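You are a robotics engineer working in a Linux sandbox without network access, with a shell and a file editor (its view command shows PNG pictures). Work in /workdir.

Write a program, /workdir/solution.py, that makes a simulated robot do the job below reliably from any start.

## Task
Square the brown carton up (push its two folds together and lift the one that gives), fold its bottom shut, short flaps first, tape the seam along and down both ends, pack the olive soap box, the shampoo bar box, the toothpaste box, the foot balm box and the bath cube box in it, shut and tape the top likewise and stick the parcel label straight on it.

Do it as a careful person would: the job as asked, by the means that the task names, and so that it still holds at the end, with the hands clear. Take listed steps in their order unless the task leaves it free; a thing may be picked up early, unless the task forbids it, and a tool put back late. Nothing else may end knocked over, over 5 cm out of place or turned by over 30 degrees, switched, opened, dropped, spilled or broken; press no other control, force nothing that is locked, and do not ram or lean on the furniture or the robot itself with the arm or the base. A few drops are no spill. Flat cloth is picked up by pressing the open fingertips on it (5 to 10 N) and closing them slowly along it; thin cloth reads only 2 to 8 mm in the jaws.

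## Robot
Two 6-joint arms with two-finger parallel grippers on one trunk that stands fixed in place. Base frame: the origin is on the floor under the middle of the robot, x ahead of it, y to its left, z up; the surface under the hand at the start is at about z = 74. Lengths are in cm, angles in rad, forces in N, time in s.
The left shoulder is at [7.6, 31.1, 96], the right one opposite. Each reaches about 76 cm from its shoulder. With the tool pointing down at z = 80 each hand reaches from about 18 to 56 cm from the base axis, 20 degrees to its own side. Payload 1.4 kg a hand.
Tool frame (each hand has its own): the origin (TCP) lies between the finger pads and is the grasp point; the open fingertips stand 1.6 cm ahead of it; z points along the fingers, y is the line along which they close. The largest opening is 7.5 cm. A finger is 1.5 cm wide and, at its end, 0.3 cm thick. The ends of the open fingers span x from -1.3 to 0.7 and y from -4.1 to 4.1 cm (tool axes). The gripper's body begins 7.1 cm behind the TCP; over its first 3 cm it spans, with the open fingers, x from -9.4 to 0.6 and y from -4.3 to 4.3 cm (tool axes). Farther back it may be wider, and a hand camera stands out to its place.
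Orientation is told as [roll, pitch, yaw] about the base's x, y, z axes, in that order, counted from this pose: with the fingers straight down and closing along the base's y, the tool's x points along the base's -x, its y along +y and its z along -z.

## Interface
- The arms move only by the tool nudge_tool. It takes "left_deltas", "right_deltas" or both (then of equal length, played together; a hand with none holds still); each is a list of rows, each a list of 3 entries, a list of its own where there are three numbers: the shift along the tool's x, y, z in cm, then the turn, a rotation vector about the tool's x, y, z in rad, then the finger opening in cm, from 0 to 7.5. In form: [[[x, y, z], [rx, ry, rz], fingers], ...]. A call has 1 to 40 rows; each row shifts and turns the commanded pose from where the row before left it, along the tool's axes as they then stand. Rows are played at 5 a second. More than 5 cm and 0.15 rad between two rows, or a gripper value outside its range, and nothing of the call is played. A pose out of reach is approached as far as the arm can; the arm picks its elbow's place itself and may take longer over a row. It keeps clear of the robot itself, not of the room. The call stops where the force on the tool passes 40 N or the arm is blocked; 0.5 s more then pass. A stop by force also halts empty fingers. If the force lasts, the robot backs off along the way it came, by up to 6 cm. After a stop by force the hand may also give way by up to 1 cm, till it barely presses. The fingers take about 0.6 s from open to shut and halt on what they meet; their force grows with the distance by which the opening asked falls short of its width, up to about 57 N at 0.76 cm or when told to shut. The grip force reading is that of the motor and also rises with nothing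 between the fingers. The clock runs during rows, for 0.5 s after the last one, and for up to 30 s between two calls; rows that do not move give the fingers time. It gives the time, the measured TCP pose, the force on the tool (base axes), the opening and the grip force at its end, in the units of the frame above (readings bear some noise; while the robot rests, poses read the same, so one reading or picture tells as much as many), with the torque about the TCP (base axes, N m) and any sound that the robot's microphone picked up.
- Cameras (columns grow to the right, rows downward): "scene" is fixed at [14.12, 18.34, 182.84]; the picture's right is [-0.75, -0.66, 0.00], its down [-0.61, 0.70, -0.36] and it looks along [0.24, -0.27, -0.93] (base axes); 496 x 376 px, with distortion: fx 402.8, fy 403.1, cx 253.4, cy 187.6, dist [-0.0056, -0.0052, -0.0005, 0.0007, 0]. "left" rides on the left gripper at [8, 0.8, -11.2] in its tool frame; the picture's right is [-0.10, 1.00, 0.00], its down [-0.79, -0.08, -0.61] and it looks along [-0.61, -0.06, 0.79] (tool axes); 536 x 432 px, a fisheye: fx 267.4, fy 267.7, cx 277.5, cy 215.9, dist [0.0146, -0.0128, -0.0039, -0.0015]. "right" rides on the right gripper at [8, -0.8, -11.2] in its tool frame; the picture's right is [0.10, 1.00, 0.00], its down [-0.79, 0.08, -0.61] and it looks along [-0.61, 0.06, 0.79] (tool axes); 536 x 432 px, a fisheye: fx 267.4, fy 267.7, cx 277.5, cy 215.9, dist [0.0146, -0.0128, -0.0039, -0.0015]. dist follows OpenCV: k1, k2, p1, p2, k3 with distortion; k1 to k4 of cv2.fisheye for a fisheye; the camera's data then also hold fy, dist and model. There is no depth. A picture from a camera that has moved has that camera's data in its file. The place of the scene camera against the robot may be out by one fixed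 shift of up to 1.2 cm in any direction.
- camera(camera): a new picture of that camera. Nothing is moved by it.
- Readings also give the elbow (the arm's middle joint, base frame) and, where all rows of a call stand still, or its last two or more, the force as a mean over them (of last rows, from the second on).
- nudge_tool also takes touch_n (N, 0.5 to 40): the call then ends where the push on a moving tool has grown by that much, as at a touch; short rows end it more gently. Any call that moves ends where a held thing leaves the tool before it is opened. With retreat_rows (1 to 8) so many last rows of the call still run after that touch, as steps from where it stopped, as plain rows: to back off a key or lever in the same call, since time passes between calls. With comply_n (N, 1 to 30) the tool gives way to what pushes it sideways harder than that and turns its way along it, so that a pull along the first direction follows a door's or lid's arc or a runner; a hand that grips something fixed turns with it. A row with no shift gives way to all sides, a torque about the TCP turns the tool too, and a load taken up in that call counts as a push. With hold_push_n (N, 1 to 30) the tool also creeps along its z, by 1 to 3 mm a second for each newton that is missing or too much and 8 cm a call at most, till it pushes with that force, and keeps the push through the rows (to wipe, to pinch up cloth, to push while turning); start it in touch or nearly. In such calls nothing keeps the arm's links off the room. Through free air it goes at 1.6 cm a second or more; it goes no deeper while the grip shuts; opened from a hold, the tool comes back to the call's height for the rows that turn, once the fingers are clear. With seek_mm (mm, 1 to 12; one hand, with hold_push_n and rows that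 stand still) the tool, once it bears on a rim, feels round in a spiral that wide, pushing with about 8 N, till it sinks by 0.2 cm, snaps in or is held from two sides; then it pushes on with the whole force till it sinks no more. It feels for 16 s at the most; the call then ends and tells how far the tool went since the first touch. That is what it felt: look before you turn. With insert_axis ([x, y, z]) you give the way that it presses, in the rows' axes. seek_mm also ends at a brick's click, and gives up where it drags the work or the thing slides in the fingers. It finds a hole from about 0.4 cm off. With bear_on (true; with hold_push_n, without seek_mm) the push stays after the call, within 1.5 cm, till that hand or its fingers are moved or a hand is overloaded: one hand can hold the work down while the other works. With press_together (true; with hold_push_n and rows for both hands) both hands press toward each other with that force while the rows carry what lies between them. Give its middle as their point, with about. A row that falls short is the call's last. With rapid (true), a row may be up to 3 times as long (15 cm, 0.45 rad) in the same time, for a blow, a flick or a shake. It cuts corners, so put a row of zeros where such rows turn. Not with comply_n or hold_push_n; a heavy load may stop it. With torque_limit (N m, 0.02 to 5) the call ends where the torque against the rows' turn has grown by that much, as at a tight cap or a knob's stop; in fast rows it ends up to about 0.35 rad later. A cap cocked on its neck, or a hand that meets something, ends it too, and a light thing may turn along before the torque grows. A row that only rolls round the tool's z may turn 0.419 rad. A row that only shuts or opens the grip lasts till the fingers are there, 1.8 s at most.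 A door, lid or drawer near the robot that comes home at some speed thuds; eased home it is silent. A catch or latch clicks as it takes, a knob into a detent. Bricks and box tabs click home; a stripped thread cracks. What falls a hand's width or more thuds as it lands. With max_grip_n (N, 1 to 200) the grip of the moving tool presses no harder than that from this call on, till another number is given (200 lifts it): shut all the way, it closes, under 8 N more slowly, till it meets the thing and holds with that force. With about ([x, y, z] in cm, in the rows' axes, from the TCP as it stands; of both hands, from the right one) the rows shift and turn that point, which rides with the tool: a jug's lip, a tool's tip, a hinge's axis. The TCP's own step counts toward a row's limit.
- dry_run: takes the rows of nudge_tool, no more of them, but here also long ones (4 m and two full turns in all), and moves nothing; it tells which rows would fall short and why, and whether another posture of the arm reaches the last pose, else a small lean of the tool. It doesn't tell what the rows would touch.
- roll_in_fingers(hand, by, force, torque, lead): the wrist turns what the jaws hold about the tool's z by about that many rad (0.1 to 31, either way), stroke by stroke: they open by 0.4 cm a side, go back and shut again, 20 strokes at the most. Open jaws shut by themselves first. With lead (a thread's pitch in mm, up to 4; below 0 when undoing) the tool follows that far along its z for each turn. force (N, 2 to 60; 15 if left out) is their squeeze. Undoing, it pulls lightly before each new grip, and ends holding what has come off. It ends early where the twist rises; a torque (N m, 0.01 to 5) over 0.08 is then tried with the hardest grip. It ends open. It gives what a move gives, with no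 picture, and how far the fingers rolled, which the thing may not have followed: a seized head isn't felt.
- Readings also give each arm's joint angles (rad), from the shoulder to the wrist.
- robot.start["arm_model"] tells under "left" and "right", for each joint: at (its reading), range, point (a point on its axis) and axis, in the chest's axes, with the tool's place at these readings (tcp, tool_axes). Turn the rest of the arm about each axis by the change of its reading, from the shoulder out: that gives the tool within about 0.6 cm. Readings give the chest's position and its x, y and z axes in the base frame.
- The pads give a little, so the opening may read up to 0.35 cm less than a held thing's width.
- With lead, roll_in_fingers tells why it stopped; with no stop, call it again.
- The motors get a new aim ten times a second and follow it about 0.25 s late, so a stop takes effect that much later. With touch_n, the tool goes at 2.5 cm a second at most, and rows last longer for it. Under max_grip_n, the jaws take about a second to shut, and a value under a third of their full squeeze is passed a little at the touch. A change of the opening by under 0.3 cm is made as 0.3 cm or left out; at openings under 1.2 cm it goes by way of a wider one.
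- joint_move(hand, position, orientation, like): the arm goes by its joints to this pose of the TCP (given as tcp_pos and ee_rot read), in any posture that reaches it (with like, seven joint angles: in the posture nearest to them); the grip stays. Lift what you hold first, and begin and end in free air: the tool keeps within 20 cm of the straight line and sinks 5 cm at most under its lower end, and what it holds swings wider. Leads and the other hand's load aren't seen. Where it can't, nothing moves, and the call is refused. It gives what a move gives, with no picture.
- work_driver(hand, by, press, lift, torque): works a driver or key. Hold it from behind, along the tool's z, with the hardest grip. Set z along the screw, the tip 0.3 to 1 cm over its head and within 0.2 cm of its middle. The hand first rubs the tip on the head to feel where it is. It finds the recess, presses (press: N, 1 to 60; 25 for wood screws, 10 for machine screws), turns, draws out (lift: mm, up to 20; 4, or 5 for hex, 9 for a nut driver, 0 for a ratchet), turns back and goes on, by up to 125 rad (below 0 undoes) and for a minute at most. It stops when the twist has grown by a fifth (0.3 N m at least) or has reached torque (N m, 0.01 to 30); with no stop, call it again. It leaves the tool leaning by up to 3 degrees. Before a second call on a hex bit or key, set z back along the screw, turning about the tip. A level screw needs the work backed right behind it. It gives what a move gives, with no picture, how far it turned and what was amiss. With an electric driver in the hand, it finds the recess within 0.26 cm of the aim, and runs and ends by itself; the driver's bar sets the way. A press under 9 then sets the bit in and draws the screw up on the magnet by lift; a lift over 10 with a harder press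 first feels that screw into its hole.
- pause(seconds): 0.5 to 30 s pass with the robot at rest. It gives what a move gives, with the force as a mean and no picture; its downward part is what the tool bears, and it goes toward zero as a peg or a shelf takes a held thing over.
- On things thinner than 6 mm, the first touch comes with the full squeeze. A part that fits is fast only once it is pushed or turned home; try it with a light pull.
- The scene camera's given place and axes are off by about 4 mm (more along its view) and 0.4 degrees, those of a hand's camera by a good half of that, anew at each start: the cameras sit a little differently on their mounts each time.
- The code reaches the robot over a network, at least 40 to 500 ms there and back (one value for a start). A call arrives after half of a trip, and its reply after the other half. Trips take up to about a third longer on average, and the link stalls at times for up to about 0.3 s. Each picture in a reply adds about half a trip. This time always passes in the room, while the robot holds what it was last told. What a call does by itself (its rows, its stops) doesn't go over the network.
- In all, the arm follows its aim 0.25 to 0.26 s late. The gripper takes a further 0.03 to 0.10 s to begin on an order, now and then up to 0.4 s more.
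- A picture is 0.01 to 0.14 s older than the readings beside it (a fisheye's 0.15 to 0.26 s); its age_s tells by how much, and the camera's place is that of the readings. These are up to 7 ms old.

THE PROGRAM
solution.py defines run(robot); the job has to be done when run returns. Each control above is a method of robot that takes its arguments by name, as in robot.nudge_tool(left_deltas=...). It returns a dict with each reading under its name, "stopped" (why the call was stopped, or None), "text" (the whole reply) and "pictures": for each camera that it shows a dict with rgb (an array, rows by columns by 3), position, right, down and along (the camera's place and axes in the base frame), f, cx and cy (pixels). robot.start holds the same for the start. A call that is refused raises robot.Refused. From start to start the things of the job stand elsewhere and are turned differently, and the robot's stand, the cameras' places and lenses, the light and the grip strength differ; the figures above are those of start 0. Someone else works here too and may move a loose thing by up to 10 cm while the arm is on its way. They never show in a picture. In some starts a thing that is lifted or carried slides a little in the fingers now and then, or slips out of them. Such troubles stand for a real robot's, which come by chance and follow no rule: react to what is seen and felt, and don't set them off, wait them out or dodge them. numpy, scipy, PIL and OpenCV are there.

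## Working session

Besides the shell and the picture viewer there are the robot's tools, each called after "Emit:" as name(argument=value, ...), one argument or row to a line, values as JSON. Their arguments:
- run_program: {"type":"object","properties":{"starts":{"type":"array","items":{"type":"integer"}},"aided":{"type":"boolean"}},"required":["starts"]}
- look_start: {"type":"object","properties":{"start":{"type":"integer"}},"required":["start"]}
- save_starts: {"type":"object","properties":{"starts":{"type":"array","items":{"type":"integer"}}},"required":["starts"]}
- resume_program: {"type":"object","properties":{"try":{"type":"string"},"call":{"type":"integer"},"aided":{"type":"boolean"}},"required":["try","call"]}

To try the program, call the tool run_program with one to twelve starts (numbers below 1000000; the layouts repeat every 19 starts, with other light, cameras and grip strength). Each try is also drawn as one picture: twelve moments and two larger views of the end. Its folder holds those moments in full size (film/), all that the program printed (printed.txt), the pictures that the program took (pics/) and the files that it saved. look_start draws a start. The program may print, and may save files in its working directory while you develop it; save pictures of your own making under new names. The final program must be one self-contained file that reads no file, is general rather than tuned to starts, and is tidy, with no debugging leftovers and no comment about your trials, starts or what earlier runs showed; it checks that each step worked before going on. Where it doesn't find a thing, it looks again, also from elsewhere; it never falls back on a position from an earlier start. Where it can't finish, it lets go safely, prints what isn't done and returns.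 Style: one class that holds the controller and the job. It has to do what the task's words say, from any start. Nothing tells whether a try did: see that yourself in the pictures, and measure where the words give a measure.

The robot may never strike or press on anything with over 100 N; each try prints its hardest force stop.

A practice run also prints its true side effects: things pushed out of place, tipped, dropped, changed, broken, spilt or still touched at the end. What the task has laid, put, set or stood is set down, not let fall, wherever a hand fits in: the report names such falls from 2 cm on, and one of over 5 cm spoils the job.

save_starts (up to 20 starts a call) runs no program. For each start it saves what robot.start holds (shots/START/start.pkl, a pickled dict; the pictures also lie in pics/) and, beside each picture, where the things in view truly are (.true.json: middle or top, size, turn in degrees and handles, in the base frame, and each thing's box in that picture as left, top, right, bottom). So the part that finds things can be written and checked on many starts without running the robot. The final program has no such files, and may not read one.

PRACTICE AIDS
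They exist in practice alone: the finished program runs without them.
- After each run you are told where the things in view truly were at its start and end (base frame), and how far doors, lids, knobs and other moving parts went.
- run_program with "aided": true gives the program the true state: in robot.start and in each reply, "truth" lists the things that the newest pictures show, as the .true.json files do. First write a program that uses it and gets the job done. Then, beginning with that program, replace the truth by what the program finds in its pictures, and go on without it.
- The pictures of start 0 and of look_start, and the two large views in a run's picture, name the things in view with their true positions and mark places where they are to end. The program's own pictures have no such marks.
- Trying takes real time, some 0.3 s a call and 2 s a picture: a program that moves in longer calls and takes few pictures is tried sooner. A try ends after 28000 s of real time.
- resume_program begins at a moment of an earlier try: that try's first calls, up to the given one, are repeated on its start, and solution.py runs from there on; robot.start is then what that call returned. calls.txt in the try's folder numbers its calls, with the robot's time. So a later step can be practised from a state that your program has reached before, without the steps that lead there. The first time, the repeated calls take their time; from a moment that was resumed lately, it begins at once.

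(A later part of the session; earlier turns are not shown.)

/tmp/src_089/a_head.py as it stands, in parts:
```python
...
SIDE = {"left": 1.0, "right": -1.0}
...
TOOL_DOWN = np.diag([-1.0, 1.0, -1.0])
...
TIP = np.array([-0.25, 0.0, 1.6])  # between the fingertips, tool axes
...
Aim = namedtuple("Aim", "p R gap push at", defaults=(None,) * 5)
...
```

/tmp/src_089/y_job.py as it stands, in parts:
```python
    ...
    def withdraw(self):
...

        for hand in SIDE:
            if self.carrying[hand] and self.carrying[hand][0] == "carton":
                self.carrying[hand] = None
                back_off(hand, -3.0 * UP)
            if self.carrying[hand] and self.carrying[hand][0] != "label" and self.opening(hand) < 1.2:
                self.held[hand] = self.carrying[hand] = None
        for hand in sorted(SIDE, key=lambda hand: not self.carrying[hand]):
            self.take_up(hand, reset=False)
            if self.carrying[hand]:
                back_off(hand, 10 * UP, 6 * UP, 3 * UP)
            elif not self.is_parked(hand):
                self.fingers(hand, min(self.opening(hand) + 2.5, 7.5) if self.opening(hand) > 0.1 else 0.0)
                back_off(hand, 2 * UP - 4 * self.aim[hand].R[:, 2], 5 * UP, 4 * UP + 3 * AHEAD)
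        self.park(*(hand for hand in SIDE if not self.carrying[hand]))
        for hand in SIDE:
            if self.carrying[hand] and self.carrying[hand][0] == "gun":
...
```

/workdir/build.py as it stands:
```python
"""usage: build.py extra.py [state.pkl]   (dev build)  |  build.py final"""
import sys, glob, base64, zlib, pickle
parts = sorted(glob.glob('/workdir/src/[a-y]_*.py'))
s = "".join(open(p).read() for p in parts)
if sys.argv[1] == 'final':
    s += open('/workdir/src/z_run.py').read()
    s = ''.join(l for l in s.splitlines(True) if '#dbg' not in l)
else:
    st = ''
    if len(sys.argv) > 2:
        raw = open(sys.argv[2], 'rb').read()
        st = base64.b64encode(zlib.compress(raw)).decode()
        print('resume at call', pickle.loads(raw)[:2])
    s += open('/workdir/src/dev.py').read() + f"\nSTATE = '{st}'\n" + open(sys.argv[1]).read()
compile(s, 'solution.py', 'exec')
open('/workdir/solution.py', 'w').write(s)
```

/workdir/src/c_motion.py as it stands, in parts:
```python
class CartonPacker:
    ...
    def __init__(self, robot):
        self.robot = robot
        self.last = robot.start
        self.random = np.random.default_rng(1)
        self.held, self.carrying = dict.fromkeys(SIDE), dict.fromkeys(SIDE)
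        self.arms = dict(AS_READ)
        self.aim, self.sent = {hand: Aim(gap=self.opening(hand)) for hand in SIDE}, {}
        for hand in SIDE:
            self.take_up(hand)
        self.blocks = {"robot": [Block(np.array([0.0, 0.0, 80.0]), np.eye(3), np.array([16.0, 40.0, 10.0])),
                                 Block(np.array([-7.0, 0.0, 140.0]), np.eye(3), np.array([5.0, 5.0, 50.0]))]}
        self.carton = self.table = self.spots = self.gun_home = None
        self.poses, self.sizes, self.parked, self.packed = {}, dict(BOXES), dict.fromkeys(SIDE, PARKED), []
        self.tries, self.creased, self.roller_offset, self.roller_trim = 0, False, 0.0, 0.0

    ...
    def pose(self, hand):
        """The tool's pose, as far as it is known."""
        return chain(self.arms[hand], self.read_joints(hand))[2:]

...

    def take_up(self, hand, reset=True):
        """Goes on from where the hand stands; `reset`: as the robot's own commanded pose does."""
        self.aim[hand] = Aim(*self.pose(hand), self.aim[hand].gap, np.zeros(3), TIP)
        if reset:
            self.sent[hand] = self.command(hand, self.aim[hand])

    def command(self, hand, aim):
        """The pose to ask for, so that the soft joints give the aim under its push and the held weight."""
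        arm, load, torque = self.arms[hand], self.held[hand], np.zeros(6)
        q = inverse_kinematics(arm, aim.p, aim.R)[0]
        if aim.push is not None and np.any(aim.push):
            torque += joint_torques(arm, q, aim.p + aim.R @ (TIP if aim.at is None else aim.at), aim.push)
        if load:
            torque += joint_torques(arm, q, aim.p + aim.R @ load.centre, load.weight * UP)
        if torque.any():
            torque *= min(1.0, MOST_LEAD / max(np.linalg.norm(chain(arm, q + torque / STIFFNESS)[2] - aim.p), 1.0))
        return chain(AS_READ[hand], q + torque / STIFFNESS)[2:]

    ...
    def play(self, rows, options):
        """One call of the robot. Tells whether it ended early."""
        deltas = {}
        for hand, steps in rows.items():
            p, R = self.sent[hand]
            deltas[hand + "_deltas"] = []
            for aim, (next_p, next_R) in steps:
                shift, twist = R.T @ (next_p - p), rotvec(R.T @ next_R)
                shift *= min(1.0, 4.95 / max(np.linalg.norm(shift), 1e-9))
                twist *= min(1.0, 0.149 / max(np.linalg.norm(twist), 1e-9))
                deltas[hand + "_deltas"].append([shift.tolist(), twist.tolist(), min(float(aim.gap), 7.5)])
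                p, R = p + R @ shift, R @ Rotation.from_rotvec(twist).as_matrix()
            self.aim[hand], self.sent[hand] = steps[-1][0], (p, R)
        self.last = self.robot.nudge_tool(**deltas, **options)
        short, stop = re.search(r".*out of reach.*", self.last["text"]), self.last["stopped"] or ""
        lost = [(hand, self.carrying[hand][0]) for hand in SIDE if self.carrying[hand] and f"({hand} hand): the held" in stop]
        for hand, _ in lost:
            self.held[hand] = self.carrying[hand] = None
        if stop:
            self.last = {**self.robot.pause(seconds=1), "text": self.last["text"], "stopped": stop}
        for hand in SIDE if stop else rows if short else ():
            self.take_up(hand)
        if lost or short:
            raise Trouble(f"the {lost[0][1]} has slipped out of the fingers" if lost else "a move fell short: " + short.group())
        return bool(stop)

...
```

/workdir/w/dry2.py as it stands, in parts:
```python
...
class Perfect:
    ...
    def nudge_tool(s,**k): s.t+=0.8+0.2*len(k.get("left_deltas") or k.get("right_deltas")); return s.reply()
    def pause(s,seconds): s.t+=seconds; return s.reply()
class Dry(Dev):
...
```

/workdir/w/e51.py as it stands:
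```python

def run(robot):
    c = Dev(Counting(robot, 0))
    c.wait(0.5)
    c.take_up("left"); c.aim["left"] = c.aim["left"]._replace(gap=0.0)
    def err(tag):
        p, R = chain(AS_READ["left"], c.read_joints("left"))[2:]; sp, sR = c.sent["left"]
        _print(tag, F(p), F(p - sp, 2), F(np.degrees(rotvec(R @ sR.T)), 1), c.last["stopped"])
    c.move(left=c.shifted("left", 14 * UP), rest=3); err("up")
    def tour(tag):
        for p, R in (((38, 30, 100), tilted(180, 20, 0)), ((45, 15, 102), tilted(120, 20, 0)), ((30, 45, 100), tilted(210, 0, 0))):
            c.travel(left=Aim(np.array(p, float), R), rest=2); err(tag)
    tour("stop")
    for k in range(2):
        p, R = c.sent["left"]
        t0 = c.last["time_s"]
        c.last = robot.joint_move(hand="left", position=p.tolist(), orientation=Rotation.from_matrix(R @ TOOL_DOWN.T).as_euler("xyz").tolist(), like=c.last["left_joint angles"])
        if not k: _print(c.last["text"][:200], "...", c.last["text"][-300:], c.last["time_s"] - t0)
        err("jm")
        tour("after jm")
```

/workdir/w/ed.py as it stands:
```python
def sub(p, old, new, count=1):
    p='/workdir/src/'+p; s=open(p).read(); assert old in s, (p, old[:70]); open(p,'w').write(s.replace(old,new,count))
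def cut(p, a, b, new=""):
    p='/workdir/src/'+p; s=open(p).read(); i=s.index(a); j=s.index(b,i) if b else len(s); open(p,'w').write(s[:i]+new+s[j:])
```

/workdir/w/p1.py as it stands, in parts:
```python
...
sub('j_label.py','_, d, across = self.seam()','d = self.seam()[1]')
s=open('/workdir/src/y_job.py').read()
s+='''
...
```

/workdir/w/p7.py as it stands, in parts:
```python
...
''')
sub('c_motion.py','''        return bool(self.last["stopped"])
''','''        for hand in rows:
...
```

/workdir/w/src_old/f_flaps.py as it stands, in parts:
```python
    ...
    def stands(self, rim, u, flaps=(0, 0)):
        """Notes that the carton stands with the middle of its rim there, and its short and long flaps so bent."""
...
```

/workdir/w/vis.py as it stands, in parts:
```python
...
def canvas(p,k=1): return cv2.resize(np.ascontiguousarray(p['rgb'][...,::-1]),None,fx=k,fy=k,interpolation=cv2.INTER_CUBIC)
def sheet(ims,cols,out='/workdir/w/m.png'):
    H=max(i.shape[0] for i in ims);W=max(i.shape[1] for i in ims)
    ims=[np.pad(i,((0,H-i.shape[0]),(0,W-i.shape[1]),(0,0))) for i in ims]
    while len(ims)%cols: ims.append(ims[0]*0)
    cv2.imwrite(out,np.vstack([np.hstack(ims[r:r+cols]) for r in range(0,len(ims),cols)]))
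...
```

Emit:
resume_program(
  try="089_start325",
  call=405,
)

```text
start 325: the program crashed; ended at 997 s after 3 calls; force stops 0; side effects: kit carton right top is still touched; picture: runs/092_start325/film.png
truly, at the start (base frame, cm): brown carton middle [44.0, 3.0, 74.2], turned -90.0 degrees; olive soap box middle [35.2, 26.6, 75.5], turned -101.0 degrees; brown carton inside top [39.5, 3.0, 82.3], turned -90.0 degrees; shampoo bar box middle [44.3, 42.5, 75.5], turned -156.0 degrees; toothpaste box middle [50.1, 30.3, 75.5], turned -177.0 degrees; foot balm box middle [47.8, 18.9, 75.8], turned -34.0 degrees; bath cube box middle [61.0, 40.5, 75.6], turned 54.0 degrees; parcel label middle [66.0, -25.0, 81.5], turned -90.0 degrees; blue tape gun middle [46.9, -38.6, 76.9], turned 10.0 degrees; brown carton right bottom flap middle [35.3, -16.5, 74.5], turned to -0.0 degrees (shut 90.0, open 0.0); brown carton back bottom flap middle [34.9, -13.0, 75.1], turned to 0.0 degrees (shut 90.0, open 0.0); brown carton back wall middle [44.0, -13.0, 75.1], turned to 178.0 degrees (shut 90.0, open 0.0); brown carton back top flap middle [53.1, -13.0, 75.1], turned to 0.0 degrees (shut 90.0, open 0.0)
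truly, at the end (base frame, cm): brown carton middle [44.1, 1.0, 79.2], turned -33.0 degrees; olive soap box middle [41.4, -2.4, 76.1], turned -30.0 degrees; brown carton inside top [39.7, -5.8, 74.8], turned -33.0 degrees; shampoo bar box middle [47.8, -6.6, 76.2], turned 149.0 degrees; toothpaste box middle [44.6, -4.9, 79.2], turned 147.0 degrees; foot balm box middle [44.1, -12.6, 76.5], turned -34.0 degrees; bath cube box middle [37.9, -7.8, 76.2], turned -34.0 degrees; parcel label middle [66.0, -25.0, 81.5], turned -90.0 degrees; brown carton right top flap middle [46.4, -10.3, 82.6], turned to 108.5 degrees (shut 90.0, open 0.0); brown carton right wall middle [49.7, -12.3, 79.2], turned to 88.2 degrees (shut 90.0, open 0.0); brown carton back top flap middle [35.6, -13.0, 88.4], turned to -0.9 degrees (shut 90.0, open 0.0); brown carton right bottom flap middle [46.2, -10.2, 74.5], turned to 89.8 degrees (shut 90.0, open 0.0); brown carton back wall middle [35.6, -13.0, 79.2], turned to 91.8 degrees (shut 90.0, open 0.0); brown carton front top flap middle [42.5, -1.5, 87.1], turned to 47.0 degrees (shut 90.0, open 0.0); brown carton back bottom flap middle [37.8, -9.5, 74.2], turned to 90.1 degrees (shut 90.0, open 0.0); brown carton front bottom flap middle [41.9, -2.4, 74.2], turned to 90.1 degrees (shut 90.0, open 0.0)
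truly, parts that move: brown carton right bottom flap turns from 90 (shut) to 0 (open) degrees: -0 at the start, -0 to 89.8 on the way, 89.8 at the end; brown carton back bottom flap turns from 90 (shut) to 0 (open) degrees: 0 at the start, 0 to 90.1 on the way, 90.1 at the end; brown carton back wall turns from 90 (shut) to 0 (open) degrees: 178 at the start, 91.8 to 178 on the way, 91.8 at the end; brown carton back top flap turns from 90 (shut) to 0 (open) degrees: 0 at the start, -0.9 to 0 on the way, -0.9 at the end; brown carton right top flap turns from 90 (shut) to 0 (open) degrees: 108.6 at the start, 108.5 to 108.6 on the way, 108.5 at the end; brown carton front top flap turns from 90 (shut) to 0 (open) degrees: 76.5 at the start, 47 to 76.5 on the way, 47 at the end; brown carton right wall turns from 90 (shut) to 0 (open) degrees: 88.2 at the start, 88.2 to 88.2 on the way, 88.2 at the end; brown carton left top flap turns from 90 (shut) to 0 (open) degrees: 98.6 at the start, 98.6 to 98.6 on the way, 98.6 at the end
up (46.4 -6.0 98.5) (-0.16 -0.13 -2.43) (4.0 3.5 0.8) None
Traceback (most recent call last):
  File "solution.py", line 2862, in run
    tour("stop")
    ~~~~^^^^^^^^
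  File "solution.py", line 2861, in tour
    c.travel(left=Aim(np.array(p, float), R), rest=2); err(tag)
    ~~~~~~~~^^^^^^^^^^^^^^^^^^^^^^^^^^^^^^^^^^^^^^^^^
  File "solution.py", line 949, in travel
    if not self.move(**paths, step=4.9, turn=0.148, rest=rest):
           ~~~~~~~~~^^^^^^^^^^^^^^^^^^^^^^^^^^^^^^^^^^^^^^^^^^
  File "solution.py", line 712, in move
    if self.play({hand: r[first:first + 40] for hand, r in rows.items()}, options):
       ~~~~~~~~~^^^^^^^^^^^^^^^^^^^^^^^^^^^^^^^^^^^^^^^^^^^^^^^^^^^^^^^^^^^^^^^^^^
  File "solution.py", line 2659, in play
    stopped = super().play(rows, options)
  File "solution.py", line 739, in play
    raise Trouble(f"the {lost[0][1]} has slipped out of the fingers" if lost else "a move fell short: " + short.group())
<run_path>.Trouble: a move fell short: left hand out of reach, approached as far as the arm can: row 1 (row 1: the arm would meet the other arm; short by 3.7 cm and 0.087 rad)
```

```bash
cd /workdir && sed -i 's/    def tour(tag):/    c.move(left=c.shifted("left", np.array([0, 15, 0.]))); c.move(right=c.shifted("right", np.array([0, -8, 15.]))); c.park("right")\n    def tour(tag):/' w/e51.py && python3 build.py w/e51.py
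```

```text
(no output)
```

Emit:
resume_program(
  try="089_start325",
  call=405,
  aided=true,
)

```text
start 325: the program ran to its end; ended at 1038 s after 16 calls; force stops 0; side effects: none; picture: runs/093_start325/film.png
truly, at the start (base frame, cm): brown carton middle [44.0, 3.0, 74.2], turned -90.0 degrees; olive soap box middle [35.2, 26.6, 75.5], turned -101.0 degrees; brown carton inside top [39.5, 3.0, 82.3], turned -90.0 degrees; shampoo bar box middle [44.3, 42.5, 75.5], turned -156.0 degrees; toothpaste box middle [50.1, 30.3, 75.5], turned -177.0 degrees; foot balm box middle [47.8, 18.9, 75.8], turned -34.0 degrees; bath cube box middle [61.0, 40.5, 75.6], turned 54.0 degrees; parcel label middle [66.0, -25.0, 81.5], turned -90.0 degrees; blue tape gun middle [46.9, -38.6, 76.9], turned 10.0 degrees; brown carton right bottom flap middle [35.3, -16.5, 74.5], turned to -0.0 degrees (shut 90.0, open 0.0); brown carton back bottom flap middle [34.9, -13.0, 75.1], turned to 0.0 degrees (shut 90.0, open 0.0); brown carton back wall middle [44.0, -13.0, 75.1], turned to 178.0 degrees (shut 90.0, open 0.0); brown carton back top flap middle [53.1, -13.0, 75.1], turned to 0.0 degrees (shut 90.0, open 0.0)
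truly, at the end (base frame, cm): brown carton middle [44.1, 1.0, 79.2], turned -33.0 degrees; olive soap box middle [41.4, -2.4, 76.1], turned -30.0 degrees; brown carton inside top [39.7, -5.8, 74.8], turned -33.0 degrees; toothpaste box middle [44.6, -4.9, 79.2], turned 147.0 degrees; foot balm box middle [44.1, -12.6, 76.5], turned -34.0 degrees; bath cube box middle [37.9, -7.8, 76.2], turned -34.0 degrees; parcel label middle [66.0, -25.0, 81.5], turned -90.0 degrees
truly, parts that move: brown carton right bottom flap turns from 90 (shut) to 0 (open) degrees: -0 at the start, -0 to 89.8 on the way, 89.8 at the end; brown carton back bottom flap turns from 90 (shut) to 0 (open) degrees: 0 at the start, 0 to 90.1 on the way, 90.1 at the end; brown carton back wall turns from 90 (shut) to 0 (open) degrees: 178 at the start, 91.8 to 178 on the way, 91.8 at the end; brown carton back top flap turns from 90 (shut) to 0 (open) degrees: 0 at the start, -0.9 to 0 on the way, -0.9 at the end; brown carton right top flap turns from 90 (shut) to 0 (open) degrees: 108.6 at the start, 85.1 to 108.6 on the way, 85.1 at the end; brown carton front top flap turns from 90 (shut) to 0 (open) degrees: 76.5 at the start, 46 to 76.5 on the way, 46 at the end; brown carton right wall turns from 90 (shut) to 0 (open) degrees: 88.2 at the start, 88.2 to 88.2 on the way, 88.2 at the end; brown carton left top flap turns from 90 (shut) to 0 (open) degrees: 98.6 at the start, 98.6 to 98.6 on the way, 98.6 at the end
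up (46.4 -6.0 98.5) (-0.16 -0.13 -2.43) (4.0 3.5 0.8) None
stop (37.5 29.6 100.8) (-0.54 -0.43 0.82) (3.9 2.8 0.6) None
stop (44.6 14.8 101.8) (-0.41 -0.17 -0.21) (3.8 2.5 1.3) None
stop (29.4 44.6 102.4) (-0.64 -0.40 2.36) (4.3 2.7 0.4) None
time_s: 1015.5
left_tcp_pos: [29.98, 44.96, 100.2]
left_ee_rot: [0.003, -0.002, 0.525]
left_ft_force: [-1.1, -1.1, 0.1]
left_moment: [-0.03, 0.05, 0.05]
left_finger_gap: 0.0
left_finger_force: 0.1
lef ... ]
right_moment: [-0.03, 0.0, 0.0]
right_finger_gap: 0.0
right_finger_force: 0.2
right_joint angles: [-1.237, -0.096, 0.0, 1.503, 1.347, 1.588, 0.01]
right_elbow: [5.78, -29.49, 122.28]
chest position: [-0.0, -0.01, 96.0]
chest axes: [[1.0, 0.0, 0.0], [0.0, 1.0, 0.0], [0.0, 0.0, 1.0]]
stops so far: 1 1.0
jm (30.0 45.0 100.2) (-0.02 -0.04 0.20) (0.2 -0.0 0.1) None
after jm (37.8 30.1 100.2) (-0.16 0.11 0.18) (0.0 -0.2 0.2) None
after jm (45.0 15.1 102.1) (-0.04 0.13 0.07) (-0.2 -0.0 0.4) None
after jm (30.0 44.9 100.1) (0.04 -0.09 0.10) (0.4 -0.2 -0.3) None
jm (30.0 45.0 100.1) (0.02 -0.05 0.10) (0.4 -0.2 -0.2) None
after jm (38.0 30.1 100.1) (0.01 0.07 0.11) (0.0 -0.1 0.2) None
after jm (45.0 15.1 102.1) (-0.03 0.07 0.14) (-0.3 -0.5 0.3) None
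after jm (30.2 45.1 99.9) (0.17 0.11 -0.10) (0.2 -0.0 -0.3) None
```

```bash
cd /workdir && cat > /tmp/p2.py <<'E'
import sys; sys.path.insert(0,'/workdir/w')
from ed import *
sub('c_motion.py','''        if stop:
            self.last = {**self.robot.pause(seconds=1), "text": self.last["text"], "stopped": stop}
        for hand in SIDE if stop else rows if short else ():
            self.take_up(hand)
''','''        for hand in SIDE if stop else rows if short else ():
            self.start_afresh(hand)
''')
cut('c_motion.py','    def take_up(self, hand, reset=True):','    def command(','''    def take_up(self, hand):
        """Goes on from where the hand stands."""
        self.aim[hand] = Aim(*self.pose(hand), self.aim[hand].gap, np.zeros(3), TIP)

    def start_afresh(self, hand):
        """Sets the robot's own commanded pose, which a stop leaves unknown, to where the hand stands."""
        self.take_up(hand)
        self.sent[hand] = p, R = self.command(hand, self.aim[hand])
        with contextlib.suppress(self.robot.Refused):
            self.robot.joint_move(hand=hand, position=p.tolist(), like=self.last[hand + "_joint angles"],
                                  orientation=Rotation.from_matrix(R @ TOOL_DOWN.T).as_euler("xyz").tolist())

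''')
sub('c_motion.py','''        for hand in SIDE:
            self.take_up(hand)
        self.blocks =''','''        for hand in SIDE:
            self.take_up(hand)
            self.sent[hand] = self.command(hand, self.aim[hand])
        self.blocks =''')
sub('c_motion.py','''#dbg
                self.take_up(hand)''','''#dbg
                self.start_afresh(hand)''')
sub('y_job.py','self.take_up(hand, reset=False)','self.take_up(hand)')
sub('w/dry2.py' if False else 'c_motion.py','XXXX','XXXX') if False else None
E
python3 /tmp/p2.py; grep -n "take_up" src/*.py; sed -i 's/^    def pause(s,seconds): s.t+=seconds; return s.reply()/&\n    def joint_move(s,**k): return s.reply()/' w/dry2.py; w/py see.py 2 1 089_302:518 089_302:633
```

```text
src/c_motion.py:13:            self.take_up(hand)
src/c_motion.py:38:    def take_up(self, hand):
src/c_motion.py:44:        self.take_up(hand)
src/y_job.py:18:            self.take_up(hand)
```

View /workdir/w/m.png

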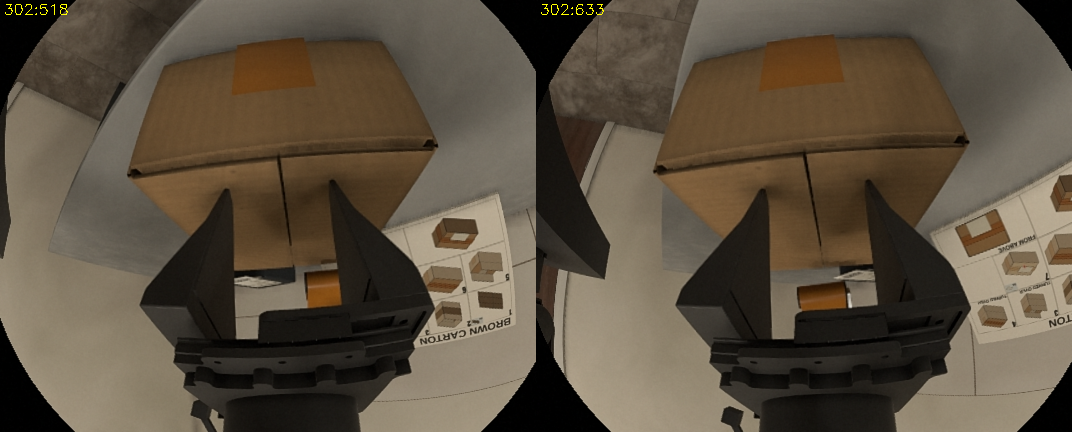

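```bash
cd /workdir && cat src/i_gun.py; sed -n 1,60p w/v11.py | cut -c1-220
```

```text
    # ---------------------------------------------------------------- the tape gun

    @staticmethod
    def gun_aim(centre, R, lean=18, side=1, gap=0.0):
        """The tool at the gun's handle, leaning toward its nose; for taping, with the camera on that side (1)."""
        hold = leaning(AHEAD, lean, side * AHEAD)
        return Aim(centre + R @ GUN_GRIP, R @ hold, gap, None, hold.T @ (GUN_ROLLER - GUN_GRIP))

    def at_gun(self, pose, grip, *heights, gap=0.0, roll=0):
        """The aims at and over the gun as it lies there, with the tool rolled so far round its handle."""
        aims = [self.gun_aim(np.array([*pose[:2], 76.9 + z]), turned(UP, pose[2]), *grip, gap) for z in heights]
        return [aim._replace(R=turned(heading(pose[2]), roll) @ aim.R) for aim in aims]

    def take_gun(self, grip=(18, 1), lift=8, roll=0):
        self.travel(right=self.at_gun(self.poses["gun"], grip, 8, gap=6.0, roll=roll), rest=2)
        self.confirm("gun", "right")
        if self.gun_home is None:
            self.gun_home = self.poses["gun"]
        self.move(right=self.at_gun(self.poses["gun"], grip, 4, 0, gap=6.0, roll=roll), step=2.0)
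        self.come_down("right")
        self.fingers("right", 3.2, rest=1, max_grip_n=200)
        self.fingers("right", 0.0)
        self.dbg("gun", "right")  #dbg
        if not 1.8 < self.opening("right") < 2.6 + abs(roll) / 30:
            raise Trouble("the tape gun's handle is not in the fingers")
        hold = self.gun_aim(np.zeros(3), np.eye(3), *grip)
        balls = np.column_stack([(GUN_BALLS[:, :3] - hold.p) @ hold.R, GUN_BALLS[:, 3]])
        self.held["right"] = Load(balls, (np.array([1.0, 0.0, -0.3]) - hold.p) @ hold.R, 4.5)
        self.carrying["right"] = "gun", grip
        del self.blocks["gun"]
        self.move(right=self.at_gun(self.poses["gun"], grip, lift, roll=roll), step=2.0)

    def lay_gun(self, pose, lift=7):
        over, near, down = self.at_gun(pose, self.carrying["right"][1], lift, 1.5, 0)
        self.travel(right=over)
        self.move(right=near, step=2.0)
        self.move(right=down._replace(push=-5.5 * UP), step=0.5)
        self.held["right"] = self.carrying["right"] = None
        self.move(right=down)
        self.fingers("right", 6.0)
        self.set_pose("gun", pose)
        self.move(right=self.shifted("right", 8 * UP))
        self.dbg_thing("gun", pose)  #dbg

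    def shift_gun(self, goal):
        """Lays the gun there by whichever grip serves both places, or turned only halfway where none does."""
        start = self.poses["gun"]
        halfway = np.array([*goal[:2], goal[2] + wrapped(start[2] - goal[2]) / 2])

        def plan(_, pose, hold):
            lean, side, roll = hold
            return [*self.at_gun(start, (lean, side), 8, 0, gap=6.0, roll=roll),
                    *self.at_gun(pose, (lean, side), 8 + abs(roll) / 8, 0, gap=6.0)]

        holds = choices(graded(range(-40, 51, 10), 20, 40), graded((-1, 1)), graded((-35, -20, 0, 20, 35), 0, 12))
        below = [*self.blocks["gun"], level_block(*start[:2], TABLE, (80, 80, 0))]
        holds = [(cost, hold) for cost, hold in holds if body_gap(plan("right", goal, hold)[1], below) > 0]
        poses = [(0, goal)] + [(3, halfway)] * bool(self.room(outline(moved(bulk_of("gun"), *halfway)), ("gun",)) > 0.5)
        pose, (*grip, roll) = self.choose(["right"], plan, choices(poses, holds), "move the tape gun",
                                          ignore=("gun", "table", *CARTON))[1]
        self.take_gun(grip, 4 + abs(roll) / 8, roll)
        self.lay_gun(pose, 4 + abs(roll) / 8)

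    def ready_gun(self):
        """Sees to it that the gun lies out of the way, and such that the hand can take it for taping."""
        def fits(pose, slack):
            points, aims = outline(moved(bulk_of("gun"), *pose)[::2], 4.0), self.at_gun(pose, (18, 1), 8, 0, gap=6.0)
            return (self.rate("right", aims, ("gun", "table", *CARTON))[0] > 0.02 + 0.06 * slack
                    and min(block_distance(site, points).min() for site in sites) > 2 * slack
                    and self.room(points, ("gun",)) > 3 * slack - 1
                    and (not slack or self.table_margin([pose[:2]]) > min(margin, 6)))

        home = self.poses["gun"] if self.gun_home is None else self.gun_home
        sites = [level_block(*self.site("flat")[0], TABLE, (36, 52, 20))]
        if self.carton.shear < 10:
            sites += self.flat_sweep(self.flat_place(("gun", *BOXES)))
        margin = self.table_margin([home[:2]])
        changes = choices(graded(range(-12, 13, 3), 0, 10), graded(range(-21, 10, 3), 0, 10), graded(range(0, 71, 5), 0, 40))
        for _ in range(2):
            if fits(self.poses["gun"], 0):
                return
            pose = next((home + change for slack in (1, 0.4) for _, change in changes if fits(home + change, slack)), None)
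            if pose is None:
                raise Trouble("there is no room for the tape gun")
            self.shift_gun(pose)

    def return_gun(self):
        """Lays the gun back where it was."""
        for _ in range(4):
            self.locate("gun")
            off = self.poses["gun"] - self.gun_home
            if np.hypot(*off[:2]) < 2.0 and abs(wrapped(off[2])) < 12:
                return
            self.shift_gun(self.gun_home)
        raise Trouble("the tape gun does not come to lie where it was")
"""v11.py name run:call ... draws the thing as believed after that look"""
from vis import *
def looks(run):
    out={}
    with open(f'/workdir/runs/{run}/looks.pkl','rb') as f:
        while True:
            try: L=revive(pickle.load(f)); out[L[0]]=L
            except EOFError: return out
def view_of(run,call,L=None):
    L=(L or looks(run))[call]; p=pic(pic_of(run,call)); v=developed(p,L[2].balls)
    return p,L[2]._replace(tint=v.tint,light=v.light),L
def ctl(L):
    c=dummy(); c.blocks=dict(L[7]); c.poses=dict(L[8]); c.robot.truth=L[6]; c.robot.n=L[0]; return c
if __name__=="__main__":
  ims=[]
  for a in sys.argv[2:]:
    run,call=a.split(':'); run=run.replace('_','_start'); p,v,L=view_of(run,int(call)); c=ctl(L)
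    name=sys.argv[1]; ok=c.find(name,v,c.poses.get(name,(48,-48))[:2],14)
    im=canvas(p)
    t=c.poses.get(name,c.true_of(name))
    if t is not None:
        cols,bl=zip(*((co,b) for co,bs in looks_of(name) for b in bs)); draw(im,v,moved(bl,*t),cols,screens=c.screens(name))
    ims.append(im)
  sheet(ims,3)
```

```bash
cd /workdir && grep -a "^      roller" runs/089_start*/log.txt | sed 's/runs.089_start//; s/.log.txt: *roller//' | cut -c1-170; cat w/r2.py | head -30; w/py r2.py '/workdir/runs/089_start*' | cut -c1-200
```

```text
302 (14 48 51 52 50 46 13 13 40 49 47 46 44 40 0 0 0) (-0.3 -0.4 -0.4 -0.5 -0.6 0.2 -0.2 -0.2 -0.2 -0.2 -0.2) seam (0.10 0.10 -0.55)
302 (37 35 31 0 34 38 38 38 38 37 36 36 33 0 0 0 0) () seam (-0.20 -0.31 -0.19)
302 (0 13 48 51 52 51 43 29 28 45 49 48 37 0 0 0 0) (-0.4 -0.5 -0.5 -0.5 -0.8 -0.1 -0.3 -0.3) seam (-0.10 0.15 -0.29)
302 (0 0 0 0 16 48 48 0 0 0 0 0 0 0 0 0 0) (-0.5 -0.7) seam (-0.10 0.26 -0.16)
307 (2 41 50 53 50 49 23 0 32 49 49 44 0 0 0 0 0) (-0.0 -0.5 -0.4 -0.5 -0.5 -0.3 -0.3 -0.3) seam (-0.00 0.13 -0.46)
307 (29 50 52 52 50 37 0 24 48 49 47 0 0 0 0 0 0) (-1.0 -1.0 -1.0 -1.0 -0.8 -0.8 -0.7) seam (-0.40 0.14 -0.17)
309 (0 7 49 50 51 51 49 5 0 37 49 48 46 43 0 0 0) (-0.2 -0.3 -0.2 -0.2 -0.3 -0.1 -0.1 -0.1 -0.1) seam (-0.10 -0.02 -0.45)
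309 (0 0 35 50 50 51 50 38 0 19 48 49 45 0 0 0 0) (-0.2 -0.2 -0.2 -0.2 0.0 -0.0 -0.0) seam (-0.20 0.15 -0.21)
311 (27 50 51 52 50 35 0 25 47 49 47 43 0 0 0 0 0) (-0.5 -0.5 -0.5 -0.6 -0.3 -0.4 -0.3 -0.3) seam (-0.00 0.01 -0.46)
317 (50 50 49 46 0 8 40 48 48 46 44 43 42 2 0 0 0) (-0.3 -0.3 -0.2 -0.4 0.2 -0.2 -0.1 0.0 -0.1 -0.0 0.0) seam (0.60 -0.03 -0.35)
318 (50 51 51 51 48 0 0 48 49 47 0 0 0 0 0 0 0) (0.8 0.8 0.8 0.8 0.7 0.7 0.8 0.9) seam (0.10 -0.09 -0.40)
318 (13 50 51 52 51 49 1 10 47 45 0 0 0 0 0 0 0) (-0.7 -0.7 -0.7 -0.7 -0.8 -0.5 -0.6) seam (-0.10 -0.19 -0.20)
321 (0 35 51 52 52 50 27 0 24 49 50 48 19 0 0 0 0) (-0.2 -0.2 -0.2 -0.3 -0.0 -0.1 0.0) seam (0.20 0.13 -0.57)
321 (49 52 53 52 50 16 0 36 50 49 48 45 35 0 0 0 0) (-0.6 -0.7 -0.6 -0.7 -0.8 -0.6 -0.5 -0.5 -0.5) seam (-0.20 0.09 -0.29)
323 (15 47 50 50 49 44 2 14 42 48 48 45 0 0 0 0 0) (-0.6 -0.7 -0.7 -0.7 -1.0 -0.3 -0.6 -0.5 -0.4) seam (-0.00 0.01 -0.35)
324 (0 34 50 51 52 49 22 0 32 49 45 0 0 0 0 0 0) (-1.0 -0.9 -1.0 -1.0 -0.8 -0.8) seam (0.20 0.01 -0.33)
324 (44 51 52 52 50 26 3 38 50 48 0 0 0 0 0 0 0) (-0.6 -0.9 -0.9 -0.9 -1.0 -0.8 -0.8) seam (-0.30 0.24 -0.18)
325 (33 49 50 51 49 25 0 25 48 48 47 45 13 0 0 0 0) (-0.4 -0.4 -0.4 -0.4 -0.3 -0.3 -0.2 -0.1) seam (0.10 -0.02 -0.43)
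325 (52 51 39 0 6 45 49 48 47 45 43 15 0 0 0 0 0) (-1.2 -1.2 -1.7 -0.8 -1.0 -1.0 -0.9 -0.9 -0.9) seam (-0.00 0.09 -0.22)
326 (19 50 50 52 51 46 0 12 46 50 48 39 0 0 0 0 0) (-0.5 -0.5 -0.5 -0.5 -0.7 -0.3 -0.4 -0.3 -0.2) seam (-0.10 0.02 -0.34)
326 (0 26 51 51 52 52 49 7 20 49 50 39 0 0 0 0 0) (-0.1 -0.1 -0.1 -0.1 -0.2 -0.0 -0.1 0.0) seam (-0.30 0.15 -0.19)
import re,glob,sys
for f in sorted(glob.glob(sys.argv[1]+'/log.txt')):
    rows=[]; off=0
    for l in open(f):
        m=re.match(r'\s+R(\d+) \(([^)]*)\) -> \(([^)]*)\) f \(([^)]*)\)(.*)',l)
        if m:
            a=[float(x) for x in m[2].split()]; p=[float(x) for x in m[3].split()]; F=[float(x) for x in m[4].split()]
            rows.append((int(m[1]),a,p,F))
        elif 'roller (' in l:
            g=re.findall(r'\(([^)]*)\)',l); mid=sorted(float(x) for x in g[1].split()); s=[float(x) for x in g[2].split()]
            off=s[0]+s[1]-mid[len(mid)//2] if len(mid)>1 else 0; info=f"n{len(mid)} seam {s[0]:+.1f}"
        elif 'tape (' in l and rows:
            print(f[-11:-8],f"{off:+.1f}",info,' '.join(('|' if r[1][2]==-1 or (r[1][2]==50 and r[1][1]<0.5 and len(r[1])==3) else '')+f"{10*(r[2][1]-off):.0f}" for r in rows[2:] if r[1][2] not in (30,40))[:150])
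            rows=[]
302 +0.4 n11 seam +0.1 0 1 2 3 2 3 2 1 2 2 1 1 |-1 1 2 1 2 1 1 1 -1 -2 -9 |2 -1 -1 0 1
302 +0.0 n0 seam -0.2 -3 -3 -3 -2 -2 2 5 3 3 2 -3 -1 0 1 1 -4 -3 -0 3 |2 2 -2 |-1 -1 -2 -2 -4 1 1 0 -4 10 10 5 -0 -20 |-1 -6 -6 2 2
302 +0.5 n8 seam -0.1 4 2 2 2 2 7 -4 -2 0 0 0 1 |-0 -0 0 0 4 2 1 -0 -0 2
302 +0.7 n2 seam -0.1 -3 -4 -3 -2 -1 1 -10 -9 -6 -6 -6 -7 |-8 -7 -6 -6 -5 -4 -4 -7 -8 -13 |-5 -11 -7 -4 -5
307 +0.4 n8 seam -0.0 3 2 2 2 3 3 1 -1 2 2 2 1 |-0 1 2 3 3 3 3 2 -1 -2 |2 3 -2 -0 1
307 +0.7 n7 seam -0.4 3 1 2 2 2 3 -2 -1 1 2 -0 -0 |-1 -1 1 3 4 2 1 1 -2 -6 |1 -0 -1 -1 -0
309 +0.1 n9 seam -0.1 2 1 3 3 3 1 -2 -4 0 1 1 0 |-2 -1 -1 2 3 2 1 1 0 -5 |0 -4 -5 0 1
309 +0.1 n7 seam -0.2 2 1 2 2 -0 4 -2 -2 2 1 1 -0 |-2 -2 -0 2 2 2 2 2 1 |4 4 -4 -2 -2
311 +0.4 n8 seam -0.0 2 3 3 4 5 3 -1 -2 -0 1 1 -0 |-1 1 2 2 2 1 -0 2 1 5 |2 -1 -2 -1 -0
317 +0.7 n11 seam +0.6 -4 0 -1 -1 -1 0 -3 -4 0 1 0 1 |-2 -2 0 1 1 1 1 1 -1 0 |1 -3 -4 -1 0
318 -0.8 n8 seam +0.1 -0 1 -0 -1 -0 1 -5 -3 -0 1 2 1 |-2 -1 1 2 3 2 1 -0 -1 2 |2 -1 -6 -2 -0
318 +0.4 n7 seam -0.1 -0 -0 -0 1 1 2 -4 -3 -0 -0 -0 -0 |-2 -0 -0 1 2 2 1 -0 -3 -6 |-1 -1 -2 -1 -1
321 +0.5 n7 seam +0.2 2 3 2 2 1 2 -0 -1 1 -0 -1 1 |-1 -2 -0 2 3 2 1 1 -1 -7 |1 -3 -4 -0 -1
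321 +0.5 n9 seam -0.2 2 1 3 4 2 4 -1 1 3 0 1 1 |-3 -2 -1 2 4 2 2 1 -1 -9 |0 -3 -3 0 1
323 +0.6 n9 seam -0.0 -0 -1 -0 1 2 2 -2 -2 -0 -0 1 -0 |-2 -1 -0 2 3 2 2 3 1 -0 |1 -5 -4 -1 -1
324 +1.1 n6 seam +0.2 1 2 -0 -0 2 2 -0 -1 2 -0 -0 1 |-0 1 2 2 3 2 2 2 -1 -4 |-0 -3 -4 -1 1
324 +0.8 n7 seam -0.3 -1 2 2 2 3 4 3 2 3 1 -0 1 |-0 -2 -0 3 4 2 -0 -1 -3 -3 -3 |3 -1 -2 1 -0
325 +0.4 n8 seam +0.1 1 1 0 0 0 2 1 2 3 1 0 0 |-2 -1 0 1 2 2 1 1 -2 -5 |1 -2 -4 -1 -1
325 +1.1 n9 seam -0.0 1 0 3 3 0 1 2 2 3 1 0 -1 |-3 -1 1 1 2 1 0 0 -2 -2 -14 |1 -10 -3 1 2
326 +0.4 n9 seam -0.1 2 1 2 2 3 2 -3 -3 -1 -0 1 1 |-1 -1 -0 2 2 2 1 1 -0 -2 |-1 -1 -2 -1 1
326 -0.0 n8 seam -0.3 0 0 0 0 2 2 -6 -4 0 0 -1 0 |-2 -2 0 2 2 2 2 2 -1 -8 |2 -1 -2 0 2
```

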